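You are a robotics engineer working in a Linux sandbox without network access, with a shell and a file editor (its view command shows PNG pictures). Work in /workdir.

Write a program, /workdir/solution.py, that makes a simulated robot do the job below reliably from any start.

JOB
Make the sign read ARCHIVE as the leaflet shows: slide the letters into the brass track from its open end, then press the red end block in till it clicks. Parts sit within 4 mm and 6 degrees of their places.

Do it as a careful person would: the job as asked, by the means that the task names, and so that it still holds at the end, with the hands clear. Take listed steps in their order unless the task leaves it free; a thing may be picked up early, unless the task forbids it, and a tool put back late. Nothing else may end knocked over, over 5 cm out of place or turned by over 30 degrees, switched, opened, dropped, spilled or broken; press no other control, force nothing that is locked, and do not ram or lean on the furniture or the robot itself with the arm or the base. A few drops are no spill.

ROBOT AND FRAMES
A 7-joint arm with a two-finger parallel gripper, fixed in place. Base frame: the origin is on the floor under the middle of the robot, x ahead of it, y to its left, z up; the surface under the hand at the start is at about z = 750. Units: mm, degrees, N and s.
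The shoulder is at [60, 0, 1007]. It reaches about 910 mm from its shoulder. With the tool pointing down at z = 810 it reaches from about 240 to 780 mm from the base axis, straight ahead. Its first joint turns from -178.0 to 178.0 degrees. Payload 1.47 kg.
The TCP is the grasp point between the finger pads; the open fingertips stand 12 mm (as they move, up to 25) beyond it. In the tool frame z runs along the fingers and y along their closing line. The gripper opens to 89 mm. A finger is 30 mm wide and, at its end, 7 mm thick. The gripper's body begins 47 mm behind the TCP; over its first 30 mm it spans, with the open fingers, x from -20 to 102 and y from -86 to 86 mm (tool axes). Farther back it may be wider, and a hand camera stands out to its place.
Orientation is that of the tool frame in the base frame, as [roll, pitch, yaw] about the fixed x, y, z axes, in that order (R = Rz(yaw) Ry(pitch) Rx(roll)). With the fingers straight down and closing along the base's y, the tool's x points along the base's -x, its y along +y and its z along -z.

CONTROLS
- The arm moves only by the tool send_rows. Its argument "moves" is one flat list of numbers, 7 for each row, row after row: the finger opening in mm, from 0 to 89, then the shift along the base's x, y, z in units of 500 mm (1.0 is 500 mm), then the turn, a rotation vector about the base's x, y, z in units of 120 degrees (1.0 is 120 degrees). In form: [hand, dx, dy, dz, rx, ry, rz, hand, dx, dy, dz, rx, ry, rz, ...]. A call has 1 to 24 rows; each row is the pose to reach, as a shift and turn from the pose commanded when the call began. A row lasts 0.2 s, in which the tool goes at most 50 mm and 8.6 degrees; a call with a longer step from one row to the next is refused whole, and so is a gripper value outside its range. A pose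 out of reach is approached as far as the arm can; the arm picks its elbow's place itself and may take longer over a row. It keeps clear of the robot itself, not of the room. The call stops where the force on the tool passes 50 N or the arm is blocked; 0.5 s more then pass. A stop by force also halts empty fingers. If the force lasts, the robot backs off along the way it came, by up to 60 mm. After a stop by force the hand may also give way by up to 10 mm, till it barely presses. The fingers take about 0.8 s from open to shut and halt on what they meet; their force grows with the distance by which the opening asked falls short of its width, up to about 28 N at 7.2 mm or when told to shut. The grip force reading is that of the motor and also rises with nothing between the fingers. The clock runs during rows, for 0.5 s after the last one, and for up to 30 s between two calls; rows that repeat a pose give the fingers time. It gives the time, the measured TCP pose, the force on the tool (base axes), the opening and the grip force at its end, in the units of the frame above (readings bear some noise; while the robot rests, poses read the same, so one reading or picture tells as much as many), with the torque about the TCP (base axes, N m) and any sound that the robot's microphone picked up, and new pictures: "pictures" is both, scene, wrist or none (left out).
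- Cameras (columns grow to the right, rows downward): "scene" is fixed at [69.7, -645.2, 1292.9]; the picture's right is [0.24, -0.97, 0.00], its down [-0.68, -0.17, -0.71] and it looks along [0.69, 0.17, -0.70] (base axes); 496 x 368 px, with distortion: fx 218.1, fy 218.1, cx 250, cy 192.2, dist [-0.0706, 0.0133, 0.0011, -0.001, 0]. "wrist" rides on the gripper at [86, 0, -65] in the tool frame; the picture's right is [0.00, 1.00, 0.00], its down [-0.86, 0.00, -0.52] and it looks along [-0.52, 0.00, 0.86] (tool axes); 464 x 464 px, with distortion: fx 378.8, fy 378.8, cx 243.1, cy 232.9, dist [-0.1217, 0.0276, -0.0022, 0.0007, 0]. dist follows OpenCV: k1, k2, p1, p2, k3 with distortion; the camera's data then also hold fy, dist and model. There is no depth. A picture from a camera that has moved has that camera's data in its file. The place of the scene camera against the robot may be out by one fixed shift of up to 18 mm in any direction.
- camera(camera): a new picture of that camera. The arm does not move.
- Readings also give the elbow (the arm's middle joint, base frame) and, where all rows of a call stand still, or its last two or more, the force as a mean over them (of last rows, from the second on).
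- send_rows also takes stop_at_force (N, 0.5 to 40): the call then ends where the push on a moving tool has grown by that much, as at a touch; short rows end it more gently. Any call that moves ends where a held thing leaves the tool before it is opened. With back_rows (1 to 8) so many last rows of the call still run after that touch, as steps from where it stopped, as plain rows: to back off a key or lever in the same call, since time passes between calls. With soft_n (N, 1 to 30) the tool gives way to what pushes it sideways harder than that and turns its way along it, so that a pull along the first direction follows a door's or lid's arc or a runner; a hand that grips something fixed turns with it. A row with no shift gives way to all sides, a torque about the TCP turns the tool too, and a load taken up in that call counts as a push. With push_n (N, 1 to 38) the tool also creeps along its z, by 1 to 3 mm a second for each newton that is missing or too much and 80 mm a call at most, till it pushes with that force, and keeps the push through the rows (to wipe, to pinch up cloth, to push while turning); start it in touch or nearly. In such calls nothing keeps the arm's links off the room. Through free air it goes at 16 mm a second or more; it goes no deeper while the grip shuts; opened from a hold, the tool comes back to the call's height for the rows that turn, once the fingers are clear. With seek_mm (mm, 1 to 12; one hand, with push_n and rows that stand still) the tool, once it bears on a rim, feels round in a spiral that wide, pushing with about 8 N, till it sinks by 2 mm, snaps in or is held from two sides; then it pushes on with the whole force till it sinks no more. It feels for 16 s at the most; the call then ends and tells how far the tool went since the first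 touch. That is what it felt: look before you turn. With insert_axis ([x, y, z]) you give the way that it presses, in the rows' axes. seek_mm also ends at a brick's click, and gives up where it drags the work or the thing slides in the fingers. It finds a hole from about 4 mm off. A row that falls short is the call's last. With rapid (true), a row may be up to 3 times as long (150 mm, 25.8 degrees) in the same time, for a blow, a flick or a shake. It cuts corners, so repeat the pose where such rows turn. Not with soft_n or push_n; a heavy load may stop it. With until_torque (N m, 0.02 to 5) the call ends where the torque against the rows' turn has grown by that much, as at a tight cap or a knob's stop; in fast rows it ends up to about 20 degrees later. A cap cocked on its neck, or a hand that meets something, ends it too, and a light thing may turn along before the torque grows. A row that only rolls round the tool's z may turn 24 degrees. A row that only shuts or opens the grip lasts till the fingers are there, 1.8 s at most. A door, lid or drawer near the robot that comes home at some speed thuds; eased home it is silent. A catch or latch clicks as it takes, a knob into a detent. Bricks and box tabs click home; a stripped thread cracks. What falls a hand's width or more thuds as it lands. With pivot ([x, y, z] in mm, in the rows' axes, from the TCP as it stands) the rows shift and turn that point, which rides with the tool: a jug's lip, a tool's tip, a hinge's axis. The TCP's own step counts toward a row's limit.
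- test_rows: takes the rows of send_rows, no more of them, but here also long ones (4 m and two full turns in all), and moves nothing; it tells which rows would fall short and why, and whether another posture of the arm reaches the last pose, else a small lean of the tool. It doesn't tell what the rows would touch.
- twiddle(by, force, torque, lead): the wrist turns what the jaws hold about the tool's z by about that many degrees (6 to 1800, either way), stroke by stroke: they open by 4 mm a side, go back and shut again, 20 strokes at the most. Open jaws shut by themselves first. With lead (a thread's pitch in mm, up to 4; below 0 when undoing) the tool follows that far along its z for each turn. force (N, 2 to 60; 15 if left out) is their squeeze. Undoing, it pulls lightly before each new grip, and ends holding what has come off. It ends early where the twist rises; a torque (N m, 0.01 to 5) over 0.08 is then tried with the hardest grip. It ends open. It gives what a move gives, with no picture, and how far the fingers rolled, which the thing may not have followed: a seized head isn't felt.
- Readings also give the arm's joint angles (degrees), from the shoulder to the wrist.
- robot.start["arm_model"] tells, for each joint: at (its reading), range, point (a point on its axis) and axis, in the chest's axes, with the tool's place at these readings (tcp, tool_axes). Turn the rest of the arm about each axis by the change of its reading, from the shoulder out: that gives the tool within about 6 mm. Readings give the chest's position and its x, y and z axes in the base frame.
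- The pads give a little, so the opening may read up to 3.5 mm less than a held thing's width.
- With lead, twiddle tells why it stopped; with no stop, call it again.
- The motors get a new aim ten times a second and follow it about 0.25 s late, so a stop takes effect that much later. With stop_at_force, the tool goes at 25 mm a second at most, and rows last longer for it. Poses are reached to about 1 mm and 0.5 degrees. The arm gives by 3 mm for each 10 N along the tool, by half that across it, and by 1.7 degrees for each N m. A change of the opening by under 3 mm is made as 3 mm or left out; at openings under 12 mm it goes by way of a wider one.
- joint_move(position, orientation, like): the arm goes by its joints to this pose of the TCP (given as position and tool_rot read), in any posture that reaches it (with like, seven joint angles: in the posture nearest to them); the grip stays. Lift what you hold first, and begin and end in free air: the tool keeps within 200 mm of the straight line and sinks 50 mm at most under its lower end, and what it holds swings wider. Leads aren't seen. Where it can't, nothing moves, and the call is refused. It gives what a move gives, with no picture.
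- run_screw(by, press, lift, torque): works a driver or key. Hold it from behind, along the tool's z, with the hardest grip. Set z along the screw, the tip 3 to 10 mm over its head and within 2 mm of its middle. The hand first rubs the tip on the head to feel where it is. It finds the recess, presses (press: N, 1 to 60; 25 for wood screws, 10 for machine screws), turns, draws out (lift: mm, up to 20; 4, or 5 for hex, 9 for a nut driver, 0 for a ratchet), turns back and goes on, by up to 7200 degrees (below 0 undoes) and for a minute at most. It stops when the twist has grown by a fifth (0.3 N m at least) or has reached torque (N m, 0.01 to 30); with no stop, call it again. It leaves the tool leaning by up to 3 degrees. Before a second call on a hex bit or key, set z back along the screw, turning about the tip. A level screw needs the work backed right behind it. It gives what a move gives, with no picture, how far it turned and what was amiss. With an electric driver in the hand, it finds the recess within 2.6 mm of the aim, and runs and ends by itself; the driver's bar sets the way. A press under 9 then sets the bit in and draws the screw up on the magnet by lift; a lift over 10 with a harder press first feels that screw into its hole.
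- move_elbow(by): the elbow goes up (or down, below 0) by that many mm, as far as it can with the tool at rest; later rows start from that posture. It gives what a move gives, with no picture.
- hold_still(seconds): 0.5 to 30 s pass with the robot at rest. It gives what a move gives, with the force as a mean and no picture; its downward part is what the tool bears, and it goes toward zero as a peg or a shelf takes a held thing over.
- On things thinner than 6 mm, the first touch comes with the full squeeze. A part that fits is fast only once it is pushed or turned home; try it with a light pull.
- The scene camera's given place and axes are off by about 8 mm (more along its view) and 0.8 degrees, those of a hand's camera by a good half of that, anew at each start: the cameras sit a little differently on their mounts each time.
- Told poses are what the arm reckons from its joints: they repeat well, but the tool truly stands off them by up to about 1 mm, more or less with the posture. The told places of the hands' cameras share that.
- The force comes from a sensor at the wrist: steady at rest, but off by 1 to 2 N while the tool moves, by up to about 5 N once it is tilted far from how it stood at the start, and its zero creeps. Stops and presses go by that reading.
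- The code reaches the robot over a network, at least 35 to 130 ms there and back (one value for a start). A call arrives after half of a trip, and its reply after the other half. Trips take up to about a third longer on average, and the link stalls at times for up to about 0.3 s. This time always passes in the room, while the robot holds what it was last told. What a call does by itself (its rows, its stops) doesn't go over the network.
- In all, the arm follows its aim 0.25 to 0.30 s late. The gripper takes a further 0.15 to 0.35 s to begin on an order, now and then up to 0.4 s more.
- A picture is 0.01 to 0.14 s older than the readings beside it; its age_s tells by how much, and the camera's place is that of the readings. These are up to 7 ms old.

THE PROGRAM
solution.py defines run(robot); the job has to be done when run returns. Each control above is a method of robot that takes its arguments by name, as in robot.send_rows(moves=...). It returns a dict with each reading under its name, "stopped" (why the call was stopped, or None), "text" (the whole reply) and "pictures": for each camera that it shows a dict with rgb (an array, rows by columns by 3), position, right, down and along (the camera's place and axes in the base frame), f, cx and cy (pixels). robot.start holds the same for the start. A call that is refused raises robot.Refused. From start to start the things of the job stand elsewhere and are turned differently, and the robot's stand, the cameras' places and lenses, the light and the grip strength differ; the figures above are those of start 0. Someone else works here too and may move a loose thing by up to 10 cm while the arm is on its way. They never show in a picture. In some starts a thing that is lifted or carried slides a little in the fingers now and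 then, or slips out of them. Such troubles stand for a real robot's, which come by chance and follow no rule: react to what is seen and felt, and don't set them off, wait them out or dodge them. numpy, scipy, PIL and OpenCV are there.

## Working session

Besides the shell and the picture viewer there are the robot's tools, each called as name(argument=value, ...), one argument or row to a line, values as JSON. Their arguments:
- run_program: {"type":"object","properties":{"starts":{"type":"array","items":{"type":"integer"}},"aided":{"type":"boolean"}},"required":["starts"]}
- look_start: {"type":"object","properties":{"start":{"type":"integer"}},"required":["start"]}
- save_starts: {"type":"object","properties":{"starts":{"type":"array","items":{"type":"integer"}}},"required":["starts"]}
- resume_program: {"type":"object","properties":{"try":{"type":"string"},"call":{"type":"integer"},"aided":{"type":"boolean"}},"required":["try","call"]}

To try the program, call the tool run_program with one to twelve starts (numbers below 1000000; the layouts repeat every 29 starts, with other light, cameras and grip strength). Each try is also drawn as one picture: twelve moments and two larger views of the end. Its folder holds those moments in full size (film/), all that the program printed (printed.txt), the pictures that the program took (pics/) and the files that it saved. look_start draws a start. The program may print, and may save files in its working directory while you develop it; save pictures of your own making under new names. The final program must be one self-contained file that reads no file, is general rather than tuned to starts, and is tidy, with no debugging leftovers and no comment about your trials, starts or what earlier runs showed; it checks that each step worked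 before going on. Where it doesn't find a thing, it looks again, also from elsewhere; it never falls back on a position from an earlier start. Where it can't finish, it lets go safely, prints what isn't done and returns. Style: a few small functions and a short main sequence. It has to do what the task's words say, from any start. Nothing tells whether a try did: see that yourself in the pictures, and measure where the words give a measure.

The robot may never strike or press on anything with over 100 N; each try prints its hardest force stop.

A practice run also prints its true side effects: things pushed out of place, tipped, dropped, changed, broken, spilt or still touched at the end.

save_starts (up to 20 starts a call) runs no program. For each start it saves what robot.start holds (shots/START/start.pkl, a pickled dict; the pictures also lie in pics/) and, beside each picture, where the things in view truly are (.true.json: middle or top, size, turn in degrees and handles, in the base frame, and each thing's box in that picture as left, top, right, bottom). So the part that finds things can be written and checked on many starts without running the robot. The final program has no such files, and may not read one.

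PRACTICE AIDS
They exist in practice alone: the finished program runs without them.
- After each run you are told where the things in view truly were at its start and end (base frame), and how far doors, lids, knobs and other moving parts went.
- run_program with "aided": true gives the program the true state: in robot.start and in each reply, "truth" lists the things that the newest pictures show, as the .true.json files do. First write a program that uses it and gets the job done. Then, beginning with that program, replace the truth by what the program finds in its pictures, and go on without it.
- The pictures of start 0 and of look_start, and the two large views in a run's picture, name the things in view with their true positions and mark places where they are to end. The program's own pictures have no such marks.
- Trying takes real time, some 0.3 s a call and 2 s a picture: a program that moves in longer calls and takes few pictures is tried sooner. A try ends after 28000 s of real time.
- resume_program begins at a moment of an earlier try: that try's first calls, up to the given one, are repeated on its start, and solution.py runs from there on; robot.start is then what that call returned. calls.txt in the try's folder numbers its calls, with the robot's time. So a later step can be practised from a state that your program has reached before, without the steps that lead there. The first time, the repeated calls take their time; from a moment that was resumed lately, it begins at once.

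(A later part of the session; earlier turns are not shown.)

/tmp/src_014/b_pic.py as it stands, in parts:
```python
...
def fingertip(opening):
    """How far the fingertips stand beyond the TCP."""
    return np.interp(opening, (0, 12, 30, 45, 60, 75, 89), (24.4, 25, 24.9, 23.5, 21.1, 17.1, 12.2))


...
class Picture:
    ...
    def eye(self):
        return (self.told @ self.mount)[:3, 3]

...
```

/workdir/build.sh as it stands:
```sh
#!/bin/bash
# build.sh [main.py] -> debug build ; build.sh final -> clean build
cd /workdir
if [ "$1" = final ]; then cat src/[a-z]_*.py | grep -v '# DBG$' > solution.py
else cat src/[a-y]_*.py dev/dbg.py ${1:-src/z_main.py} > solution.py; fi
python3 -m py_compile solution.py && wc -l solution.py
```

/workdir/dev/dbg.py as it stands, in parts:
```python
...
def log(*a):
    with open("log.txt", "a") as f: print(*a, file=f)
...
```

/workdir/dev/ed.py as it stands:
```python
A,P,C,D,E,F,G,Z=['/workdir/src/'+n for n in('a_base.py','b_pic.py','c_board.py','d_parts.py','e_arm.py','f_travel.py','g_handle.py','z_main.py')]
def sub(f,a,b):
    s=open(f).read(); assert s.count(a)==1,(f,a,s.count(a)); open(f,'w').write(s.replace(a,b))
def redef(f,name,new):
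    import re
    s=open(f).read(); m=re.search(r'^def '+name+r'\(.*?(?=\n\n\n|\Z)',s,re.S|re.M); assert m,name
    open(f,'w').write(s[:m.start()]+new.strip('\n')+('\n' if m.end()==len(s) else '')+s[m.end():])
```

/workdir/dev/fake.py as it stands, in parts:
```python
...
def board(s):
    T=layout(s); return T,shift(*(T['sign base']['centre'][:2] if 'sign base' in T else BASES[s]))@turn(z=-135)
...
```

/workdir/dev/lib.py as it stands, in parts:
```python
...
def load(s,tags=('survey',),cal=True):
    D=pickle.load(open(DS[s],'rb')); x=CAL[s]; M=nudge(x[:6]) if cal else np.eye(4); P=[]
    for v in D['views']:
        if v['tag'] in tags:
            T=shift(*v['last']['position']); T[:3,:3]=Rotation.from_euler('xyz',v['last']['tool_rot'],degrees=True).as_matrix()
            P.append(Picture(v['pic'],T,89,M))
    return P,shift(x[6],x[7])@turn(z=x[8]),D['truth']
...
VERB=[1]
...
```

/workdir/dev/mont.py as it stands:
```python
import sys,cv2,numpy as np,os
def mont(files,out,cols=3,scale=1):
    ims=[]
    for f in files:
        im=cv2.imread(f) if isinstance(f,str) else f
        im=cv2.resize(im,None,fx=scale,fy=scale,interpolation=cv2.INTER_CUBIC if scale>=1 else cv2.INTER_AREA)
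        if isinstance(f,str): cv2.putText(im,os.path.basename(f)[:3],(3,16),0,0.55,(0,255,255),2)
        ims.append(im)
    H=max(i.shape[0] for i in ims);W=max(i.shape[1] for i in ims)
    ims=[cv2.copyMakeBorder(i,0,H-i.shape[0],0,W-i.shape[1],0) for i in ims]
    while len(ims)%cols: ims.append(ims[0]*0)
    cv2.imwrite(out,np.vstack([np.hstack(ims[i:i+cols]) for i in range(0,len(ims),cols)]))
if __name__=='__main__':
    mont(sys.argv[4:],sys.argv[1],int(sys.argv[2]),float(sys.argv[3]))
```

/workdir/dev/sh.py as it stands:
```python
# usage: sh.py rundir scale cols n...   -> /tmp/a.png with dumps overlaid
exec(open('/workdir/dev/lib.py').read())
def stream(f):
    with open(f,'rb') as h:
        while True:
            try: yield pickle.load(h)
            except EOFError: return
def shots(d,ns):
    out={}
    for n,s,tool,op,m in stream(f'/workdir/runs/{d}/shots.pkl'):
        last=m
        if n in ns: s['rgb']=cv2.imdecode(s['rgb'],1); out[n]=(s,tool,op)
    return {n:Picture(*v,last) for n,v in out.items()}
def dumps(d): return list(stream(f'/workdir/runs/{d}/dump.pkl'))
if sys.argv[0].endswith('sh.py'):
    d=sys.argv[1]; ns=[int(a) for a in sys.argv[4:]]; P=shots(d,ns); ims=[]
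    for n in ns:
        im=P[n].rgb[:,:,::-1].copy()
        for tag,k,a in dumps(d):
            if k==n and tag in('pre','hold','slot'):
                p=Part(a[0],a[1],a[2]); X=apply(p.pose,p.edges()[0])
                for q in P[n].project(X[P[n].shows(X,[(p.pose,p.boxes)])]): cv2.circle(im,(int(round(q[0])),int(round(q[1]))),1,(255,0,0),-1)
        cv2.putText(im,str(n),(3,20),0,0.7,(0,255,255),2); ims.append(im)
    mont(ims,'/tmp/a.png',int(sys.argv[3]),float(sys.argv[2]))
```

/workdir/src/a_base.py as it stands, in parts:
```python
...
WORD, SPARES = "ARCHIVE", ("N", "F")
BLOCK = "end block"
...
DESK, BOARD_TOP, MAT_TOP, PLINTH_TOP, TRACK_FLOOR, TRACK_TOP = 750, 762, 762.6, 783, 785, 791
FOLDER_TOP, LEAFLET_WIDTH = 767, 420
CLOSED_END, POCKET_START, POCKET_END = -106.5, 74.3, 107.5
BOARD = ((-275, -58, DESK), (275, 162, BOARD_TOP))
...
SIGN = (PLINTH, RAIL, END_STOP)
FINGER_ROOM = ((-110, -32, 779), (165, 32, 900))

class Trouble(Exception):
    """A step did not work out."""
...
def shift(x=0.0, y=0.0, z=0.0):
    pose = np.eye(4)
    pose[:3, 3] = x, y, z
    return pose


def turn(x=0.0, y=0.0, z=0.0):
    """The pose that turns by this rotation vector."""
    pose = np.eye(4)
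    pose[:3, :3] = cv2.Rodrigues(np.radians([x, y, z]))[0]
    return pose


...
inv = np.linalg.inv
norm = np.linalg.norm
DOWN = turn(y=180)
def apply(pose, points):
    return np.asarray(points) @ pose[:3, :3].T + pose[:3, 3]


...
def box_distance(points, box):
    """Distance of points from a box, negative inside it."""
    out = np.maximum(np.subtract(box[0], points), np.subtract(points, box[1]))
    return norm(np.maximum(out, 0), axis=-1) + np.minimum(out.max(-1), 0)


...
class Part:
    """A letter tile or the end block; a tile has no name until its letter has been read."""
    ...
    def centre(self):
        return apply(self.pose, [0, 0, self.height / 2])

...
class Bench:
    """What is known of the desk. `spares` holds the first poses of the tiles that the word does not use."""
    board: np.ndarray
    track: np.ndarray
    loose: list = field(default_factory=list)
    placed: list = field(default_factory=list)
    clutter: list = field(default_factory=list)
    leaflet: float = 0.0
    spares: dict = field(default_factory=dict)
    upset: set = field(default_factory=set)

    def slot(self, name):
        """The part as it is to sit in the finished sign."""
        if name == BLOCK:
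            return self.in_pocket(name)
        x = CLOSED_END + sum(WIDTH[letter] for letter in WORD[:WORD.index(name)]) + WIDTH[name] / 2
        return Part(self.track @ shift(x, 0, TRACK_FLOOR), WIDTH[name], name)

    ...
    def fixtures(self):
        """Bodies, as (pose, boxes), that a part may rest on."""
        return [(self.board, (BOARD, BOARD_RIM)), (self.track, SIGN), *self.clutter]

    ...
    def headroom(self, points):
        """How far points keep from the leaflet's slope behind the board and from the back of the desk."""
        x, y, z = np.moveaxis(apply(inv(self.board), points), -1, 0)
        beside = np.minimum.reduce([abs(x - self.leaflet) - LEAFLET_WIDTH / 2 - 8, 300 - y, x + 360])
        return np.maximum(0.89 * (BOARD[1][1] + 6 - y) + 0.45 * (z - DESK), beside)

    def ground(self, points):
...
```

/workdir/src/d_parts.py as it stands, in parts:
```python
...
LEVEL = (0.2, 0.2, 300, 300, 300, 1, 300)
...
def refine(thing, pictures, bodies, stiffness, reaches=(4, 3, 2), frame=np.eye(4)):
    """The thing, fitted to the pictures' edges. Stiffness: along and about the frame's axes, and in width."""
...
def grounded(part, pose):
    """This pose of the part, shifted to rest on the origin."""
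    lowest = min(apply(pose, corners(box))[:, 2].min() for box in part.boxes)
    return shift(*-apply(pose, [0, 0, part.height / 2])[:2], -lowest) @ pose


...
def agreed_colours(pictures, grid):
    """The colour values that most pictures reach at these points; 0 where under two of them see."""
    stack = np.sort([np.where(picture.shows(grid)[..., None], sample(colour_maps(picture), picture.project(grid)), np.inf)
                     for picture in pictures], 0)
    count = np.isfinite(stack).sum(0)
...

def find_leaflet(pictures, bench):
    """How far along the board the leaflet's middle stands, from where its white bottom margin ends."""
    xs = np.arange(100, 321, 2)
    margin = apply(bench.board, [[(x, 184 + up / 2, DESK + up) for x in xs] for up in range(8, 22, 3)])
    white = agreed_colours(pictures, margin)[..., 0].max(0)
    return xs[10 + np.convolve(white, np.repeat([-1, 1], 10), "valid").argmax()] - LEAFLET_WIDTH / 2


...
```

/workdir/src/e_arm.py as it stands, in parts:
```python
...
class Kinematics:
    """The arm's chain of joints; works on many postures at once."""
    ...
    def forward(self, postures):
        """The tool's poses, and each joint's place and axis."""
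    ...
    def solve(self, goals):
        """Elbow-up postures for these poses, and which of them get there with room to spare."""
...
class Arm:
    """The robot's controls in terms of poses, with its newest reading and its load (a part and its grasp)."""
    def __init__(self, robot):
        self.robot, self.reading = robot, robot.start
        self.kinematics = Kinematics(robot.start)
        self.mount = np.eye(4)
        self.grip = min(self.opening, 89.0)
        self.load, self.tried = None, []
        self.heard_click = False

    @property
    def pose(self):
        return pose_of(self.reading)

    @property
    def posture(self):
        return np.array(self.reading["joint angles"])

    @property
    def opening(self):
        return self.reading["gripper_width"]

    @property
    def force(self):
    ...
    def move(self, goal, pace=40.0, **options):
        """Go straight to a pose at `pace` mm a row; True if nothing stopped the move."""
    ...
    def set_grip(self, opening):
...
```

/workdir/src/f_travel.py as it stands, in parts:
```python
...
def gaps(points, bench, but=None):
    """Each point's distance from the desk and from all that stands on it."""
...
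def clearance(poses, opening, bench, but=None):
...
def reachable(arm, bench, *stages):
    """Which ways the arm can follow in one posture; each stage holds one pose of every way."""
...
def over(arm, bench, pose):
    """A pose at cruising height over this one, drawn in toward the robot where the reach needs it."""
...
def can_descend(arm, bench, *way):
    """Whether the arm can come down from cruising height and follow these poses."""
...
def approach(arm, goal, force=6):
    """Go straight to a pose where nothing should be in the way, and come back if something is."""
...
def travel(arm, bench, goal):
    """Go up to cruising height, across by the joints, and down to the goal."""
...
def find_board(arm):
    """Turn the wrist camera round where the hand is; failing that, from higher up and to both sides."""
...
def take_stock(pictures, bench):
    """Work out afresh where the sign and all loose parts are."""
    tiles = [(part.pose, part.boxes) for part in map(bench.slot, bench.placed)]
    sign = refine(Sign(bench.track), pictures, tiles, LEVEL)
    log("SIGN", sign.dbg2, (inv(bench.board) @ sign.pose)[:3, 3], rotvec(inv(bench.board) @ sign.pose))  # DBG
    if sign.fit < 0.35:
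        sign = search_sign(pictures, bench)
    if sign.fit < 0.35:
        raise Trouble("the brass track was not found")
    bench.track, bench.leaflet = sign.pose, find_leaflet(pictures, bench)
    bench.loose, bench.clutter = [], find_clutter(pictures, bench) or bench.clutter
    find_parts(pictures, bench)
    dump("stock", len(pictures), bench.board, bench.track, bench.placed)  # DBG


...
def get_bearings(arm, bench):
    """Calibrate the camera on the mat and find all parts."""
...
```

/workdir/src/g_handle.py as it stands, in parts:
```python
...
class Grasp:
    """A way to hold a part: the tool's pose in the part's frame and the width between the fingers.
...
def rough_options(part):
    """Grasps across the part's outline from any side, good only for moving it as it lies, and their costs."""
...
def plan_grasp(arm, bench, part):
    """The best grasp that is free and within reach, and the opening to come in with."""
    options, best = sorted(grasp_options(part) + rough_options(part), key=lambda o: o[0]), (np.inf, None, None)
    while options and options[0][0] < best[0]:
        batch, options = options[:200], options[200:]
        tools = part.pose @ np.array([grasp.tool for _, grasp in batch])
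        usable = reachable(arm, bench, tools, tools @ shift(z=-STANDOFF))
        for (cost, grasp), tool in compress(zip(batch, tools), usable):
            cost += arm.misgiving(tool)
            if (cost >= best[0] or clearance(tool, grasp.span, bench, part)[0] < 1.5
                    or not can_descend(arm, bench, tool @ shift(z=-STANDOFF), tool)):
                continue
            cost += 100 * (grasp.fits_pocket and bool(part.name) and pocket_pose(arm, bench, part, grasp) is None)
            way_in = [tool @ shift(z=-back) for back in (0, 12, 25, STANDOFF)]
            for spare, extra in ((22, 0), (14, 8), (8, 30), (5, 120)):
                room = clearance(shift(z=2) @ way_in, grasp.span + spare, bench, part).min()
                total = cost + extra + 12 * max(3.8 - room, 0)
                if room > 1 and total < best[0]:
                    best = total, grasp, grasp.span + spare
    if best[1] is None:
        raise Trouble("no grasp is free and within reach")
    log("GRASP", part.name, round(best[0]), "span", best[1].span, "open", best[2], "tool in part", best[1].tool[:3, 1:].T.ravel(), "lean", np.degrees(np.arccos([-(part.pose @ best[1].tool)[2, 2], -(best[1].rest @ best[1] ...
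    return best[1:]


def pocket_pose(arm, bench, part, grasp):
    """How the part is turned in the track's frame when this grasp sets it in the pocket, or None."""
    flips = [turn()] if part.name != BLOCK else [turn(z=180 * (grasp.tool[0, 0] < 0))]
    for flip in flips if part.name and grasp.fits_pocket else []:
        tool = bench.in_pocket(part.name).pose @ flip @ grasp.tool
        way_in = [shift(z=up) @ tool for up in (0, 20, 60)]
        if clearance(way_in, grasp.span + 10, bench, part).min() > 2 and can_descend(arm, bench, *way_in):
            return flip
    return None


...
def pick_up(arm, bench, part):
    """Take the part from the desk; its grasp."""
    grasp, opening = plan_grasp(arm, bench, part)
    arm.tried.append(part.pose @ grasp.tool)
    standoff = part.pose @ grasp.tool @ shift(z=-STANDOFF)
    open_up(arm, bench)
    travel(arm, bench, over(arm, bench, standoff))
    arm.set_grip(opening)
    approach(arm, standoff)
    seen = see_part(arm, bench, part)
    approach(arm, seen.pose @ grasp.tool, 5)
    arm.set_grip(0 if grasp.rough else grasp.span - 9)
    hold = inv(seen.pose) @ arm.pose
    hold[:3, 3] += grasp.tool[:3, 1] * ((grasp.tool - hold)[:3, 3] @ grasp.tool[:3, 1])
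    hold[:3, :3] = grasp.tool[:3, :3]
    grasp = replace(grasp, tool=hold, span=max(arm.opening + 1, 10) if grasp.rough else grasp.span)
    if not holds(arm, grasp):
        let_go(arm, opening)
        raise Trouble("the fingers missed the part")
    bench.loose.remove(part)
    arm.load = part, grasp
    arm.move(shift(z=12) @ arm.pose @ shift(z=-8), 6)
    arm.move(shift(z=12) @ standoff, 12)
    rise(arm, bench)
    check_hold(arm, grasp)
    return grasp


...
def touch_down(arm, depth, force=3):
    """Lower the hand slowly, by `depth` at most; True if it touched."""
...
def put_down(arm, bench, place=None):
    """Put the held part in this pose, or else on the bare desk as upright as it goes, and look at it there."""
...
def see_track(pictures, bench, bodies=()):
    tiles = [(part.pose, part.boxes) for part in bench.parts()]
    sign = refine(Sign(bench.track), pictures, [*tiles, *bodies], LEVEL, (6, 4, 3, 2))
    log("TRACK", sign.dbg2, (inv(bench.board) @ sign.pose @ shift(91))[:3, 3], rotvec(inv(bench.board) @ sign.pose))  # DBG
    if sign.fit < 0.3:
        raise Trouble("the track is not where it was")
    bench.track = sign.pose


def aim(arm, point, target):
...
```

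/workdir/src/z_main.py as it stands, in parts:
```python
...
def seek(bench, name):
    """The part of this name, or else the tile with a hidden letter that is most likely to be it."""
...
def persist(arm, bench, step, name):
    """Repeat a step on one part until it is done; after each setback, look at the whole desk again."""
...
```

```bash
cd /workdir/dev; cat > t26.py <<'E'
import sys; sys.argv=['x']
exec(open('sh.py').read())
seen=set()
for d in sorted(glob.glob('/workdir/runs/01[345]*')+glob.glob('/workdir/runs/020*')):
    d=d.split('/')[-1]; T={}
    try: D=dumps(d)
    except Exception: continue
    for t,k,a in D:
        if t=='truth':
            for x in a[0]: T.setdefault(x['name'],x)
    if 'sign base' not in T: continue
    B=shift(*T['sign base']['centre'][:2])@turn(z=-135)
    if not seen: print(list(T))
    seen.add(1)
    print(d,[(n,apply(inv(B),x['centre']).round().tolist(),x['size'],x['yaw']+135,x['tilt']) for n,x in T.items() if 'leaf' in n or 'stand' in n or 'card' in n])
E
python3 t26.py | cut -c1-260
```

```text
['letter a tile', 'letter r tile', 'letter c tile', 'letter h tile', 'letter i tile', 'letter v tile', 'letter e tile', 'end block', 'sign base', 'letter f tile', 'sign parts board', 'letter n tile', 'index card', 'rubber stamp', 'sign leaflet', 'white-clipped
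013_start13 [('index card', [-400.0, 117.0, 751.0], [127.0, 76.0, 2.0], 3.0, 0), ('sign leaflet', [-40.0, 291.0, 883.0], [420.0, 193.0, 265.0], 0.0, 0)]
013_start14 [('index card', [-401.0, 117.0, 751.0], [127.0, 76.0, 2.0], 3.0, 0), ('sign leaflet', [-1.0, 272.0, 883.0], [420.0, 193.0, 265.0], 0.0, 0), ('card box', [-81.0, 475.0, 792.0], [190.0, 125.0, 85.0], 3.0, 0)]
013_start2 [('index card', [-400.0, 117.0, 751.0], [127.0, 76.0, 2.0], 3.0, 0), ('sign leaflet', [-8.0, 279.0, 883.0], [420.0, 193.0, 265.0], 0.0, 0), ('card box', [-79.0, 475.0, 792.0], [190.0, 125.0, 85.0], 3.0, 0)]
013_start20 [('index card', [-400.0, 117.0, 751.0], [127.0, 76.0, 2.0], 3.0, 0), ('sign leaflet', [29.0, 278.0, 883.0], [420.0, 193.0, 265.0], 0.0, 0), ('card box', [-80.0, 474.0, 792.0], [190.0, 125.0, 85.0], 3.0, 0)]
013_start23 [('index card', [-400.0, 116.0, 751.0], [127.0, 76.0, 2.0], 3.0, 0), ('sign leaflet', [-37.0, 273.0, 883.0], [420.0, 193.0, 265.0], 0.0, 0)]
013_start6 [('index card', [-400.0, 117.0, 751.0], [127.0, 76.0, 2.0], 3.0, 0), ('sign leaflet', [21.0, 284.0, 883.0], [420.0, 193.0, 265.0], 1.0, 0), ('card box', [-80.0, 474.0, 792.0], [190.0, 125.0, 85.0], 3.0, 0)]
014_start17 [('index card', [-400.0, 117.0, 751.0], [127.0, 76.0, 2.0], 3.0, 0), ('sign leaflet', [-9.0, 284.0, 883.0], [420.0, 193.0, 265.0], 1.0, 0), ('card box', [-81.0, 475.0, 792.0], [190.0, 125.0, 85.0], 3.0, 0)]
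014_start28 [('index card', [-400.0, 117.0, 751.0], [127.0, 76.0, 2.0], 3.0, 0), ('sign leaflet', [-25.0, 285.0, 883.0], [420.0, 193.0, 265.0], 2.0, 0), ('card box', [-80.0, 476.0, 792.0], [190.0, 125.0, 85.0], 3.0, 0)]
014_start35 [('index card', [-400.0, 117.0, 751.0], [127.0, 76.0, 2.0], 3.0, 0), ('sign leaflet', [22.0, 284.0, 883.0], [420.0, 193.0, 265.0], 1.0, 0)]
014_start42 [('index card', [-400.0, 117.0, 751.0], [127.0, 76.0, 2.0], 3.0, 0), ('sign leaflet', [-40.0, 291.0, 883.0], [420.0, 193.0, 265.0], 0.0, 0), ('card box', [-81.0, 475.0, 792.0], [190.0, 125.0, 85.0], 3.0, 0)]
014_start49 [('index card', [-400.0, 117.0, 751.0], [127.0, 76.0, 2.0], 3.0, 0), ('sign leaflet', [29.0, 278.0, 883.0], [420.0, 193.0, 265.0], 0.0, 0), ('card box', [-80.0, 474.0, 792.0], [190.0, 125.0, 85.0], 3.0, 0)]
014_start52 [('index card', [-400.0, 116.0, 751.0], [127.0, 76.0, 2.0], 3.0, 0), ('sign leaflet', [-37.0, 272.0, 883.0], [420.0, 193.0, 265.0], 0.0, 0)]
015_start16 [('index card', [-400.0, 117.0, 751.0], [127.0, 76.0, 2.0], 3.0, 0), ('sign leaflet', [12.0, 288.0, 883.0], [420.0, 193.0, 265.0], -2.0, 0)]
015_start19 [('index card', [-400.0, 117.0, 751.0], [127.0, 76.0, 2.0], 3.0, 0), ('sign leaflet', [5.0, 286.0, 883.0], [420.0, 193.0, 265.0], -1.0, 0)]
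015_start21 [('index card', [-400.0, 117.0, 751.0], [127.0, 76.0, 2.0], 3.0, 0), ('sign leaflet', [30.0, 288.0, 883.0], [420.0, 193.0, 265.0], 0.0, 0)]
015_start5 [('index card', [-400.0, 117.0, 751.0], [127.0, 76.0, 2.0], 3.0, 0), ('sign leaflet', [-39.0, 285.0, 883.0], [420.0, 193.0, 265.0], 0.0, 0)]
020_start62 [('index card', [-400.0, 117.0, 751.0], [127.0, 76.0, 2.0], 3.0, 0), ('sign leaflet', [3.0, 290.0, 883.0], [420.0, 193.0, 265.0], 0.0, 0), ('card box', [-80.0, 474.0, 792.0], [190.0, 125.0, 85.0], 3.0, 0)]
020_start65 [('index card', [-400.0, 117.0, 751.0], [127.0, 76.0, 2.0], 3.0, 0), ('sign leaflet', [-5.0, 279.0, 883.0], [420.0, 193.0, 265.0], 1.0, 0), ('card box', [-80.0, 474.0, 792.0], [190.0, 125.0, 85.0], 3.0, 0)]
020_start66 [('sign leaflet', [-18.0, 277.0, 883.0], [420.0, 193.0, 265.0], 1.0, 0), ('index card', [-400.0, 117.0, 751.0], [127.0, 76.0, 2.0], 3.0, 0)]
020_start67 [('index card', [-400.0, 117.0, 751.0], [127.0, 76.0, 2.0], 3.0, 0), ('sign leaflet', [13.0, 286.0, 883.0], [420.0, 193.0, 265.0], -1.0, 0), ('card box', [-80.0, 474.0, 792.0], [190.0, 125.0, 85.0], 3.0, 0), ('card divider', [197.0, -186.0, 434.0],
020_start68 [('index card', [-400.0, 117.0, 751.0], [127.0, 76.0, 2.0], 3.0, 0), ('sign leaflet', [18.0, 289.0, 883.0], [420.0, 193.0, 265.0], -1.0, 0)]
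020_start69 [('index card', [-400.0, 117.0, 751.0], [127.0, 76.0, 2.0], 3.0, 0), ('sign leaflet', [-22.0, 289.0, 883.0], [420.0, 193.0, 265.0], 1.0, 0)]
020_start70 [('sign leaflet', [-40.0, 284.0, 883.0], [420.0, 193.0, 265.0], 0.0, 0), ('index card', [-400.0, 117.0, 751.0], [127.0, 76.0, 2.0], 3.0, 0), ('card box', [-80.0, 476.0, 792.0], [190.0, 125.0, 85.0], 3.0, 0)]
020_start73 [('index card', [-400.0, 117.0, 751.0], [127.0, 76.0, 2.0], 3.0, 0), ('sign leaflet', [4.0, 276.0, 883.0], [420.0, 193.0, 265.0], 0.0, 0), ('card box', [-81.0, 475.0, 792.0], [190.0, 125.0, 85.0], 3.0, 0)]
020_start76 [('index card', [-400.0, 117.0, 751.0], [127.0, 76.0, 2.0], 3.0, 0), ('sign leaflet', [22.0, 281.0, 883.0], [420.0, 193.0, 265.0], -2.0, 0)]
020_start80 [('index card', [-401.0, 117.0, 751.0], [127.0, 76.0, 2.0], 3.0, 0), ('sign leaflet', [28.0, 286.0, 883.0], [420.0, 193.0, 265.0], 2.0, 0), ('card box', [-81.0, 475.0, 792.0], [190.0, 125.0, 85.0], 3.0, 0)]
```

```bash
cd /workdir/dev; cat > t27.py <<'E'
import sys; sys.argv=['x','none']
exec(open('fake.py').read())
extra={7:(235,195),17:(260,184),28:(274,195)}
import pickle
for s in range(29):
    T,B=board(s); t=T.get(BLOCK)
    sh=apply(inv(B),[60,0,0])[:2].round()
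    print(s,'shoulder',sh,(apply(inv(B),t['centre']).round(),(t['yaw']+135)%360,t['tilt'],'r',round(norm(np.array(t['centre'][:2])-[60,0])),'base',t['centre'][:2]) if t else extra.get(s))
k=Kinematics(pickle.load(open('../shots/7/start.pkl','rb'))); print(k.limits.tolist()); print(norm(np.diff(np.vstack([k.points,k.tool[:3,3]]),axis=0),axis=1))
for j4 in (0,10,15,20,25,33): 
    tool,pts,_=k.forward(np.array([[0,40,0,j4,0,60,0.]])); print(j4,norm(pts[0,5]-pts[0,1]))
E
python3 t27.py
```

```text
0 shoulder [ -23. -501.] (array([180.,  69., 770.]), 249.0, 102, 'r', 605, 'base', [320.0, -546.0])
1 shoulder [ -22. -551.] (array([270.,  74., 770.]), 184.0, 102, 'r', 689, 'base', [295.0, -648.0])
2 shoulder [-222. -501.] (array([308., 111., 758.]), 118.0, 102, 'r', 809, 'base', [118.0, -807.0])
3 shoulder [ -23. -501.] (array([195.,  95., 770.]), 166.0, 102, 'r', 634, 'base', [327.0, -575.0])
4 shoulder [-222. -501.] None
5 shoulder [-122. -551.] (array([252., 115., 770.]), 173.0, 102, 'r', 763, 'base', [266.0, -735.0])
6 shoulder [-122. -551.] (array([205., 129., 770.]), 254.0, 102, 'r', 754, 'base', [309.0, -712.0])
7 shoulder [-222. -501.] (235, 195)
8 shoulder [ -72. -550.] (array([150., 137., 771.]), 209.0, 99, 'r', 722, 'base', [389.0, -643.0])
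9 shoulder [ -72. -601.] (array([206.,  73., 770.]), 169.0, 102, 'r', 729, 'base', [340.0, -673.0])
10 shoulder [ -23. -501.] (array([210.,  54., 770.]), 2.0, 102, 'r', 602, 'base', [288.0, -557.0])
11 shoulder [-122. -600.] (array([214., 127., 770.]), 33.0, 102, 'r', 801, 'base', [336.0, -752.0])
12 shoulder [-122. -500.] (array([257., 107., 770.]), 260.0, 102, 'r', 716, 'base', [221.0, -698.0])
13 shoulder [-173. -501.] (array([301., 128., 758.]), 166.0, 102, 'r', 787, 'base', [170.0, -779.0])
14 shoulder [-122. -501.] (array([306., 100., 762.]), 225.0, 0, 'r', 738, 'base', [182.0, -728.0])
15 shoulder [ -23. -501.] (array([235., 129., 770.]), 79.0, 102, 'r', 681, 'base', [323.0, -628.0])
16 shoulder [ -72. -501.] (array([169.,  54., 770.]), 92.0, 102, 'r', 605, 'base', [282.0, -563.0])
17 shoulder [ -23. -501.] (array([260., 184., 758.]), 43.0, 102, 'r', 741, 'base', [344.0, -684.0])
18 shoulder [-222. -501.] (array([297., 116., 758.]), 63.0, 102, 'r', 806, 'base', [129.0, -803.0])
19 shoulder [ -22. -551.] (array([216.,  55., 770.]), 274.0, 102, 'r', 651, 'base', [320.0, -597.0])
20 shoulder [ -72. -501.] (array([315.,  70., 758.]), 150.0, 102, 'r', 689, 'base', [190.0, -677.0])
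21 shoulder [-147. -526.] (array([158., 112., 770.]), 209.0, 102, 'r', 707, 'base', [295.0, -667.0])
22 shoulder [-223. -551.] None
23 shoulder [-173. -601.] (array([237., 141., 770.]), 180.0, 102, 'r', 847, 'base', [295.0, -814.0])
24 shoulder [-147. -576.] (array([111.,  71., 770.]), 91.0, 102, 'r', 697, 'base', [335.0, -640.0])
25 shoulder [ -22. -600.] (array([222.,  52., 770.]), 6.0, 102, 'r', 697, 'base', [349.0, -634.0])
26 shoulder [-122. -501.] (array([336.,  54., 759.]), 72.0, 98, 'r', 720, 'base', [129.0, -717.0])
27 shoulder [ -22. -600.] None
28 shoulder [-122. -501.] (array([274., 195., 758.]), 177.0, 102, 'r', 802, 'base', [272.0, -773.0])
[[-175.0, 175.0], [-116.0, 118.0], [-175.0, 175.0], [-3.0, 181.0], [-175.0, 175.0], [-95.0, 178.0], [-175.0, 175.0]]
[  0.   292.98  52.6  351.15   0.   123.2  149.8 ]
0 635.9567564210872
10 644.7137207082044
15 647.2678403966792
20 648.5983107571396
25 648.7025471319788
33 646.3191453286698
```

```bash
cd /workdir/dev; cp -r ../src /tmp/src_020
cat > /tmp/e1.py <<'E'
exec(open('/workdir/dev/ed.py').read())
sub(A,"FOLDER_TOP, LEAFLET_WIDTH = 767, 420\n","FOLDER_TOP = 767\n")
sub(A,"FINGER_ROOM =","LEAFLET = ((-420, 0, -200), (0, 200, 297))\nFINGER_ROOM =")
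sub(A,"    leaflet: float = 0.0\n","    leaflet_corner: tuple = (250, 168)\n")
sub(A,'''        """How far points keep from the leaflet's slope behind the board and from the back of the desk."""
        x, y, z = np.moveaxis(apply(inv(self.board), points), -1, 0)
        beside = np.minimum.reduce([abs(x - self.leaflet) - LEAFLET_WIDTH / 2 - 8, 300 - y, x + 360])
        return np.maximum(0.89 * (BOARD[1][1] + 6 - y) + 0.45 * (z - DESK), beside)
''','''        """How far points keep from the sloping leaflet behind the board and from the back of the desk."""
        x, y, z = np.moveaxis(apply(inv(self.board), points), -1, 0)
        back = np.maximum(0.89 * (168 - y) + 0.45 * (z - DESK), np.minimum(300 - y, x + 360))
        return np.minimum(back, box_distance(apply(inv(self.leaflet), points), LEAFLET))
''')
sub(A,'''    def slot(self, name):''','''    @property
    def leaflet(self):
        """The leaflet's frame: at its lower right corner, with z up its slope."""
        return self.board @ shift(*self.leaflet_corner, DESK) @ turn(x=-27)

    def slot(self, name):''')
redef(D,'find_leaflet','''
def white_ends(pictures, lines):
    """The point where these parallel lines of points run off the white paper."""
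    white = agreed_colours(pictures, lines)[..., 0].mean(0)
    return lines[:, 8 + np.convolve(white, np.repeat([-1, 1], 8), "valid").argmax()].mean(0)


def find_leaflet(pictures, bench):
    """Find the leaflet's lower right corner from where its white margin ends, sideways and downward."""
    for _ in range(2):
        y = bench.leaflet_corner[1]
        margin = [[(x, y + up / 2, DESK + up) for x in range(120, 300)] for up in range(22, 36, 3)]
        x = apply(inv(bench.board), white_ends(pictures, apply(bench.board, margin)))[0]
        foot = [[(x - inward, y, DESK) for y in range(215, 160, -1)] for inward in range(6, 40, 6)]
        bench.leaflet_corner = x, apply(inv(bench.board), white_ends(pictures, apply(bench.board, foot)))[1]
''')
sub(F,"    bench.track, bench.leaflet = sign.pose, find_leaflet(pictures, bench)\n","    bench.track = sign.pose\n    find_leaflet(pictures, bench)\n")
E
python3 /tmp/e1.py
cat > t28.py <<'E'
# leaflet corner: found vs truth
import sys; A=sys.argv[1:]; sys.argv=['x']
exec(open('sh.py').read())
VERB[0]=0
for d in sorted(glob.glob('/workdir/runs/020*')+glob.glob('/workdir/runs/014*')):
    d=d.split('/')[-1]; T={}; D=dumps(d)
    for t,k,a in D:
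        if t=='truth':
            for x in a[0]: T.setdefault(x['name'],x)
    out=[]; b=None
    for tag,k,(n,B,Tr,_) in [x for x in D if x[0]=='stock'][:5]:
        pics=list(shots(d,range(k-n+1,k+1)).values()); b=b or Bench(B,Tr); find_leaflet(pics,b)
        L=T['sign leaflet']; true=apply(inv(B)@shift(*L['centre'])@turn(z=L['yaw']),[210,-96.5,0])[:2]
        out.append((np.array(b.leaflet_corner)-true).round().tolist())
    print(d,true.round(),out)
E
python3 t28.py
```

```text
014_start17 [201. 192.] [[4.0, 4.0], [6.0, 7.0], [4.0, 7.0], [4.0, 5.0]]
014_start28 [188. 196.] [[2.0, 5.0], [2.0, 5.0]]
014_start35 [234. 191.] [[2.0, 7.0], [3.0, 7.0], [1.0, 6.0], [3.0, 8.0], [3.0, 8.0]]
014_start42 [170. 193.] [[3.0, 8.0], [2.0, 7.0], [4.0, 7.0], [2.0, 6.0], [3.0, 7.0]]
014_start49 [238. 181.] [[4.0, 7.0]]
014_start52 [172. 175.] [[5.0, 19.0]]
020_start62 [213. 193.] [[2.0, 8.0]]
020_start65 [207. 187.] [[2.0, 8.0], [2.0, 8.0], [1.0, 10.0], [-0.0, 6.0], [-24.0, 9.0]]
020_start66 [192. 184.] [[4.0, 12.0]]
020_start67 [221. 187.] [[3.0, 9.0]]
020_start68 [227. 190.] [[1.0, 4.0], [6.0, 5.0], [9.0, 7.0], [5.0, 4.0], [9.0, 7.0]]
020_start69 [189. 195.] [[2.0, 7.0]]
020_start70 [171. 188.] [[5.0, 5.0], [3.0, 5.0], [4.0, 5.0], [6.0, 5.0], [3.0, 4.0]]
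020_start73 [214. 180.] [[5.0, 16.0], [5.0, 17.0], [3.0, 18.0], [5.0, 17.0]]
020_start76 [229. 178.] [[1.0, 14.0]]
020_start80 [242. 199.] [[-0.0, 4.0]]
```

```bash
cd /workdir/dev; cp /tmp/src_020/* ../src/; cat > /tmp/e1.py <<'E'
exec(open('/workdir/dev/ed.py').read())
sub(A,"FOLDER_TOP, LEAFLET_WIDTH = 767, 420\n","FOLDER_TOP = 767\n")
sub(A,"FINGER_ROOM =","LEAFLET = ((-420, 0, -200), (0, 200, 297))\nFINGER_ROOM =")
sub(A,"    leaflet: float = 0.0\n","    leaflet: np.ndarray = None\n")
sub(A,'''        """How far points keep from the leaflet's slope behind the board and from the back of the desk."""
        x, y, z = np.moveaxis(apply(inv(self.board), points), -1, 0)
        beside = np.minimum.reduce([abs(x - self.leaflet) - LEAFLET_WIDTH / 2 - 8, 300 - y, x + 360])
        return np.maximum(0.89 * (BOARD[1][1] + 6 - y) + 0.45 * (z - DESK), beside)
''','''        """How far points keep from the sloping leaflet behind the board and from the back of the desk."""
        x, y, z = np.moveaxis(apply(inv(self.board), points), -1, 0)
        before = 0.89 * (BOARD[1][1] + 6 - y) + 0.45 * (z - DESK)
        if self.leaflet is None:
            return before
        off_leaflet = box_distance(apply(inv(self.leaflet), points), LEAFLET) - 0.04 * (z - DESK)
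        return np.maximum(before, np.minimum.reduce([off_leaflet, 300 - y, x]))
''')
s=open(D).read(); import re
m=re.search(r'^def find_leaflet\(.*?\n\n\n',s,re.S|re.M); s=s[:m.start()]+s[m.end():]
s+='''

class Leaflet(Sign):
    """The leaflet's lower right corner, likewise. Its frame lies in that corner, with z up the slope."""
    boxes = ()

    @staticmethod
    def edges():
        directions = np.repeat(np.eye(3)[[0, 2]], (20, 40), axis=0)
        return directions * np.r_[-60:0:3, 3:123:3][:, None], directions


def find_leaflet(pictures, bench):
    """The leaflet's pose, starting from where its white bottom margin ends, or None."""
    xs = np.arange(100, 321, 2)
    margin = apply(bench.board, [[(x, 184 + up / 2, DESK + up) for x in xs] for up in range(8, 22, 3)])
    white = agreed_colours(pictures, margin)[..., 0].max(0)
    end = xs[10 + np.convolve(white, np.repeat([-1, 1], 10), "valid").argmax()]
    best = max((refine(Leaflet(bench.board @ shift(end - 3, y, DESK) @ turn(x=-27)), pictures, bench.fixtures(), LEVEL)
                for y in range(172, 205, 4)), key=lambda leaflet: leaflet.evidence)
    log("LEAFLET", best.dbg2, round(best.evidence), (inv(bench.board) @ best.pose)[:2, 3])  # DBG
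    return best.pose if best.evidence > 40 else None
'''
open(D,'w').write(s)
sub(F,"    bench.track, bench.leaflet = sign.pose, find_leaflet(pictures, bench)\n","    bench.track, bench.leaflet = sign.pose, find_leaflet(pictures, bench)\n")
E
python3 /tmp/e1.py
python3 - <<'E'
s=open('t28.py').read()
s=s.replace("find_leaflet(pics,b)","LOG.clear(); P=find_leaflet(pics,b)").replace("out.append((np.array(b.leaflet_corner)-true).round().tolist())","out.append(((LOG[0][3]-true).round().tolist(),LOG[0][2]))").replace("VERB[0]=0","LOG=[]\ndef log(*a): LOG.append(a)")
open('t28.py','w').write(s)
E
python3 t28.py
```

```text
014_start17 [201. 192.] [([1.0, 1.0], 34), ([3.0, 1.0], 27), ([2.0, -2.0], 35), ([2.0, 0.0], 35)]
014_start28 [188. 196.] [([-0.0, -3.0], 35), ([-2.0, 1.0], 33)]
014_start35 [234. 191.] [([1.0, 5.0], 17), ([1.0, 8.0], 26), ([1.0, 2.0], 21), ([1.0, 9.0], 45), ([0.0, 10.0], 36)]
014_start42 [170. 193.] [([-10.0, 2.0], 31), ([-2.0, 2.0], 24), ([-2.0, 3.0], 54), ([-2.0, 2.0], 70), ([-2.0, 3.0], 41)]
014_start49 [238. 181.] [([1.0, 3.0], 43)]
014_start52 [172. 175.] [([0.0, 3.0], 28)]
020_start62 [213. 193.] [([-0.0, 1.0], 48)]
020_start65 [207. 187.] [([-1.0, 3.0], 46), ([-2.0, 1.0], 48), ([-2.0, 1.0], 32), ([-1.0, 1.0], 66), ([-11.0, 1.0], 26)]
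020_start66 [192. 184.] [([1.0, 1.0], 15)]
020_start67 [221. 187.] [([-2.0, 3.0], 16)]
020_start68 [227. 190.] [([-1.0, 1.0], 35), ([-1.0, 2.0], 46), ([-1.0, -2.0], 43), ([-1.0, 2.0], 47), ([-1.0, 2.0], 34)]
020_start69 [189. 195.] [([0.0, 2.0], 49)]
020_start70 [171. 188.] [([-2.0, 1.0], 29), ([-2.0, 2.0], 18), ([-1.0, 1.0], 19), ([1.0, 5.0], 55), ([0.0, -0.0], 31)]
020_start73 [214. 180.] [([-1.0, 3.0], 54), ([-1.0, 3.0], 53), ([1.0, -3.0], 16), ([-0.0, 3.0], 60)]
020_start76 [229. 178.] [([-2.0, -1.0], 58)]
020_start80 [242. 199.] [([-9.0, 1.0], 32)]
```

```bash
cd /workdir/dev; cp /tmp/src_020/* ../src/; cat > t18.py <<'E'
exec(open('lib.py').read())
class R: pass
def get(s):
    B,T,cl,L,lf=pickle.load(open(f'/tmp/bench{s}.pkl','rb')); b=Bench(B,T,[Part(*p) for p in L if p[2] in('N','F',BLOCK)],list(WORD),cl,lf)
    r=R(); r.start=pickle.load(open(f'../shots/{s%29}/start.pkl','rb')); return Arm(r),b,[p for p in b.loose if p.name==BLOCK][0]
E
cat > t29.py <<'E'
exec(open('t18.py').read())
arm,b,p=get(65)
def mk(side,foot):
    def headroom(self, points):
        x, y, z = np.moveaxis(apply(inv(self.board), points), -1, 0)
        beside = np.minimum.reduce([abs(x - self.leaflet) - LEAFLET_WIDTH / 2 - side, 300 - y, x + 360])
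        return np.maximum(0.89 * (foot - y) + 0.45 * (z - DESK), beside)
    Bench.headroom=headroom
def dense(part):
    rest, options = grounded(part, part.pose), []
    outline = apply(rest, part.edges(1)[0])
    for yaw in range(0, 360, 5):
        across = apply(turn(z=-yaw), outline)[:, 1]
        span = np.ptp(across)
        middle = turn(z=yaw) @ shift(y=across.min() + span / 2)
        for lean, aside, higher,cant in product(range(-60, 61, 5), (-10,-5, 0,5, 10), (0,),(0,-10,10)):
            tips = max(outline[:, 2].max() - 22, 3 + 15 * abs(np.sin(np.radians(lean)))+(span/2+8)*abs(np.sin(np.radians(cant)))) + higher
            tool = middle @ shift(aside, 0, tips) @ turn(x=cant)@turn(y=lean) @ DOWN @ shift(z=-fingertip(span))
            options.append(((yaw+135)%360,lean,aside,cant, Grasp(inv(rest) @ tool, span, rest, rough=True)))
    return options
O=dense(p); tools=p.pose@np.array([o[-1].tool for o in O]); ok=reachable(arm,b,tools,tools@shift(z=-50)); print(len(O),ok.sum())
q,s=arm.kinematics.solve(tools); print('solved',s.sum())
for side,foot in((8,168),(2,176),(0,186)):
    mk(side,foot); res=[]
    for o,t in compress(zip(O,tools),ok):
        c=clearance([t@shift(z=-k) for k in (0,12,25,50)],o[-1].span+6,b,p).min()
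        res.append((round(c,1),o[:4],round(o[-1].span)))
    res.sort(reverse=True); print(side,foot,sum(r[0]>1.5 for r in res),res[:8],[r for r in res if r[1][3]==0][:6])
E
python3 t29.py
```

```text
27000 3099
solved 3265
8 168 0 [(np.float64(-2.4), (290, 55, 10, 10), 26), (np.float64(-2.9), (290, 60, 10, 10), 26), (np.float64(-3.0), (285, 60, 10, 10), 29), (np.float64(-3.2), (290, 50, 10, 10), 26), (np.float64(-3.2), (285, 60, 10, 0), 29), (np.float64(-3.4), (285, 55, 10, 0), 29), (np.float64(-3.5), (295, 50, 10, 10), 29), (np.float64(-3.5), (285, 55, 10, 10), 29)] [(np.float64(-3.2), (285, 60, 10, 0), 29), (np.float64(-3.4), (285, 55, 10, 0), 29), (np.float64(-3.9), (280, 60, 10, 0), 31), (np.float64(-4.6), (285, 50, 10, 0), 29), (np.float64(-4.6), (280, 55, 10, 0), 31), (np.float64(-5.2), (275, 60, 10, 0), 33)]
2 176 0 [(np.float64(-2.0), (265, 50, 10, -10), 36), (np.float64(-2.3), (275, 50, 10, 10), 33), (np.float64(-2.4), (290, 55, 10, 10), 26), (np.float64(-2.4), (285, 50, 10, 10), 29), (np.float64(-2.5), (280, 50, 10, 10), 31), (np.float64(-2.5), (265, 45, 10, -10), 36), (np.float64(-2.7), (290, 50, 10, 10), 26), (np.float64(-2.7), (285, 55, 10, 10), 29)] [(np.float64(-3.0), (270, 60, 10, 0), 34), (np.float64(-3.2), (285, 60, 10, 0), 29), (np.float64(-3.4), (285, 55, 10, 0), 29), (np.float64(-3.4), (285, 45, 10, 0), 29), (np.float64(-3.6), (280, 40, 10, 0), 31), (np.float64(-3.7), (280, 50, 10, 0), 31)]
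0 186 0 [(np.float64(-0.7), (275, 50, -5, -10), 33), (np.float64(-0.9), (270, 50, -5, -10), 34), (np.float64(-1.4), (270, 45, -5, -10), 34), (np.float64(-1.4), (265, 40, 0, -10), 36), (np.float64(-1.5), (265, 45, -5, -10), 36), (np.float64(-1.5), (265, 40, -5, -10), 36), (np.float64(-1.7), (250, 50, 5, -10), 39), (np.float64(-1.9), (275, 55, -10, -10), 33)] [(np.float64(-2.3), (270, 40, 0, 0), 34), (np.float64(-2.3), (270, 35, 5, 0), 34), (np.float64(-2.3), (90, -35, -5, 0), 34), (np.float64(-2.4), (270, 45, -5, 0), 34), (np.float64(-2.4), (270, 45, -10, 0), 34), (np.float64(-2.4), (270, 40, -5, 0), 34)]
```

```bash
cd /workdir/dev; cp /tmp/src_020/* ../src/; cat > /tmp/e2.py <<'E'
exec(open('/workdir/dev/ed.py').read())
sub(G,'''    if best[1] is None:
        raise Trouble("no grasp is free and within reach")
    log("GRASP"''','''    if best[1]: log("GRASP"''')
sub(G,'"""The best grasp that is free and within reach, and the opening to come in with."""','"""The best grasp that is free and within reach, if any, and the opening to come in with."""')
sub(G,'''    grasp, opening = plan_grasp(arm, bench, part)
''','''    grasp, opening = plan_grasp(arm, bench, part)
    if grasp is None:
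        drag_out(arm, bench, part)
        raise Trouble("the part had to be dragged into the open")
''')
sub(G,'''def pocket_pose(''','''def best_pulls(arm, bench, part):
    """The free ways to drag the part over its surface; first those after which most grasps are open."""
    outline = apply(shift(z=3) @ part.pose, part.edges()[0])
    grasps = part.pose @ np.array([grasp.tool for _, grasp in rough_options(part)[::5]])

    def open_grasps(pull):
        tools = shift(*pull) @ grasps
        return (reachable(arm, bench, tools) & (clearance(tools, 55, bench, part) > 1.5)).sum()

    pulls = [length * turn(z=yaw)[:3, 0] for length in (70, 35) for yaw in range(0, 360, 15)]
    free = [pull for pull in pulls if gaps(outline + np.linspace(pull / 10, pull, 10)[:, None], bench, part).min() > -1]
    return sorted(free, key=open_grasps, reverse=True)


def plan_drag(arm, bench, part):
    """The shut hand's pose with an edge of its tips on the middle of the part, and the way to pull."""
    top = shift(*part.centre[:2], apply(part.pose, part.edges()[0])[:, 2].max())
    presses = np.array([top @ turn(z=yaw) @ turn(y=side * lean) @ DOWN @ shift(15 * side, 0, -fingertip(0))
                        for lean, side, yaw in product(range(20, 61, 8), (1, -1), range(0, 360, 15))])
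    presses = sorted(presses[reachable(arm, bench, presses)], key=arm.misgiving)
    for pull, press in product(best_pulls(arm, bench, part), presses):
        way = [shift(*share * pull[:2], up) @ press for share, up in ((0, 40), (0, -5), (0.5, -5), (1, -5), (1, 40))]
        if clearance(way, 0, bench, part).min() > 3 and can_descend(arm, bench, *way):
            return press, pull
    raise Trouble("the part can be neither gripped nor dragged")


def drag_out(arm, bench, part):
    """Press lightly on a part that the fingers cannot get round, and draw it away from where it lies."""
    press, pull = plan_drag(arm, bench, part)
    log("DRAG", part.name, pull @ bench.board[:3, :3], press[:3, 2] @ bench.board[:3, :3], press[2, 0])  # DBG
    arm.tried.append(press)
    travel(arm, bench, over(arm, bench, press))
    arm.set_grip(0)
    for height in (40, 8):
        approach(arm, shift(z=height) @ press)
    if touch_down(arm, 16):
        arm.move(shift(z=-2) @ arm.pose, 1)
        arm.move(shift(*pull) @ arm.pose, 4, stop_at_force=12)
    arm.move(shift(z=40) @ arm.pose, 10)


def pocket_pose(''')
E
python3 /tmp/e2.py; cat dbg.py | head -50; cat x5.py | head -30
cat > t30.py <<'E'
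exec(open('t18.py').read())
arm,b,p=get(65)
for i in range(3):
    t=time.time(); g,o=plan_grasp(arm,b,p); print('plan',time.time()-t)
    if g: break
    press,pull=plan_drag(arm,b,p); print(time.time()-t,pull@b.board[:3,:3],press[:3,2]@b.board[:3,:3],press[2,0]); p.pose=shift(*pull)@p.pose
E
python3 t30.py
```

```text
import sys, pickle, os, time
np.set_printoptions(suppress=True, linewidth=250, precision=2)
_N = [0]
def log(*a):
    with open("log.txt", "a") as f: print(*a, file=f)
def brief(r):
    skip = ("t:", "position", "tool_rot", "contact_force", "ft_torque", "gripper_width", "finger_force", "joint angles", "elbow", "chest", "joints allow", "picture", "no picture")
    extra = [l for l in r["text"].split("\n") if l and not l.startswith(skip)]
    return f"t{r['t']} p{r['position']} r{r['tool_rot']} F{r['contact_force']} g{r['gripper_width']}/{r['finger_force']} {' | '.join(extra)}"
def keep(reply, arm):
    shot = reply["pictures"]["wrist"]
    _N[0] += 1
    s = dict(shot); s["rgb"] = cv2.imencode(".png", shot["rgb"])[1]
    with open("shots.pkl", "ab") as f: pickle.dump((_N[0], s, arm.pose, arm.opening, arm.mount.copy()), f)
    log("pic", _N[0])
    if reply.get("truth"): dump("truth", reply["truth"])
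def dump(tag, *a):
    with open("dump.pkl", "ab") as f: pickle.dump((tag, _N[0], a), f)

def run(robot):
    arm = Arm(robot); bench = find_board(arm); get_bearings(arm, bench)
    rng = np.random.default_rng(int(abs(arm.mount[0, 3]) * 1000))
    spots = [(-70, 33, 783), (40, -34, 783), (-190, -60, 762), (190, -60, 762), (20, 14, 791), (90, 0, 791), (118, 20, 783), (-20, 140, 775), (277, -10, 762), (-118, -10, 783), (-277, 30, 762), (-60, -45, 783)]
    spots = [spots[i] for i in rng.permutation(len(spots))]
    for part in [p for p in bench.loose if p.name not in ("N", "F")]:
        try:
            grasp = pick_up(arm, bench, part); x, y, z = spots.pop()
            for _ in range(200):
                pose = bench.board @ shift(x + rng.uniform(-4, 4), y + rng.uniform(-4, 4), z + rng.uniform(5, 20)) @ grounded(part, turn(z=rng.uniform(0, 360)) @ turn(x=rng.uniform(-25, 25), y=rng.uniform(-20, 20)) @ part.pose)
                tool = pose @ grasp.tool
                if clearance(tool, 70, bench)[0] > 10 and can_descend(arm, bench, tool): break
            travel(arm, bench, tool); let_go(arm, 60)
        except Trouble as t: print(t); arm.load = None
    take_stock(survey(arm, bench), bench)
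plan 1.859583854675293
8.729904651641846 [33.8  -9.09  0.  ] [ 0.    0.69 -0.72] 0.6946583704589971
GRASP end block 363 span 37.921268481562954 open 59.921268481562954 tool in part [ 0.58 -0.17 -0.8  -0.5  -0.85 -0.18 12.95 27.11 13.88] lean [ 36.  36. 101.]
plan 1.216813325881958
```

```bash
cd /workdir; python3 - <<'E'
s=open('src/z_main.py').read()
s=s[:s.index('def run(robot)')]+'''
def stand(arm, bench, name):
    part = seek(bench, name)
    if part.upright and apply(inv(bench.board), part.centre)[1] < -70: return True
    pick_up(arm, bench, part); put_down(arm, bench)

def run(robot):
    arm = Arm(robot); bench = find_board(arm); get_bearings(arm, bench)
    persist(arm, bench, stand, BLOCK)
'''
open('dev/x6.py','w').write(s)
E
./build.sh dev/x6.py
```

```text
1625 solution.py
```

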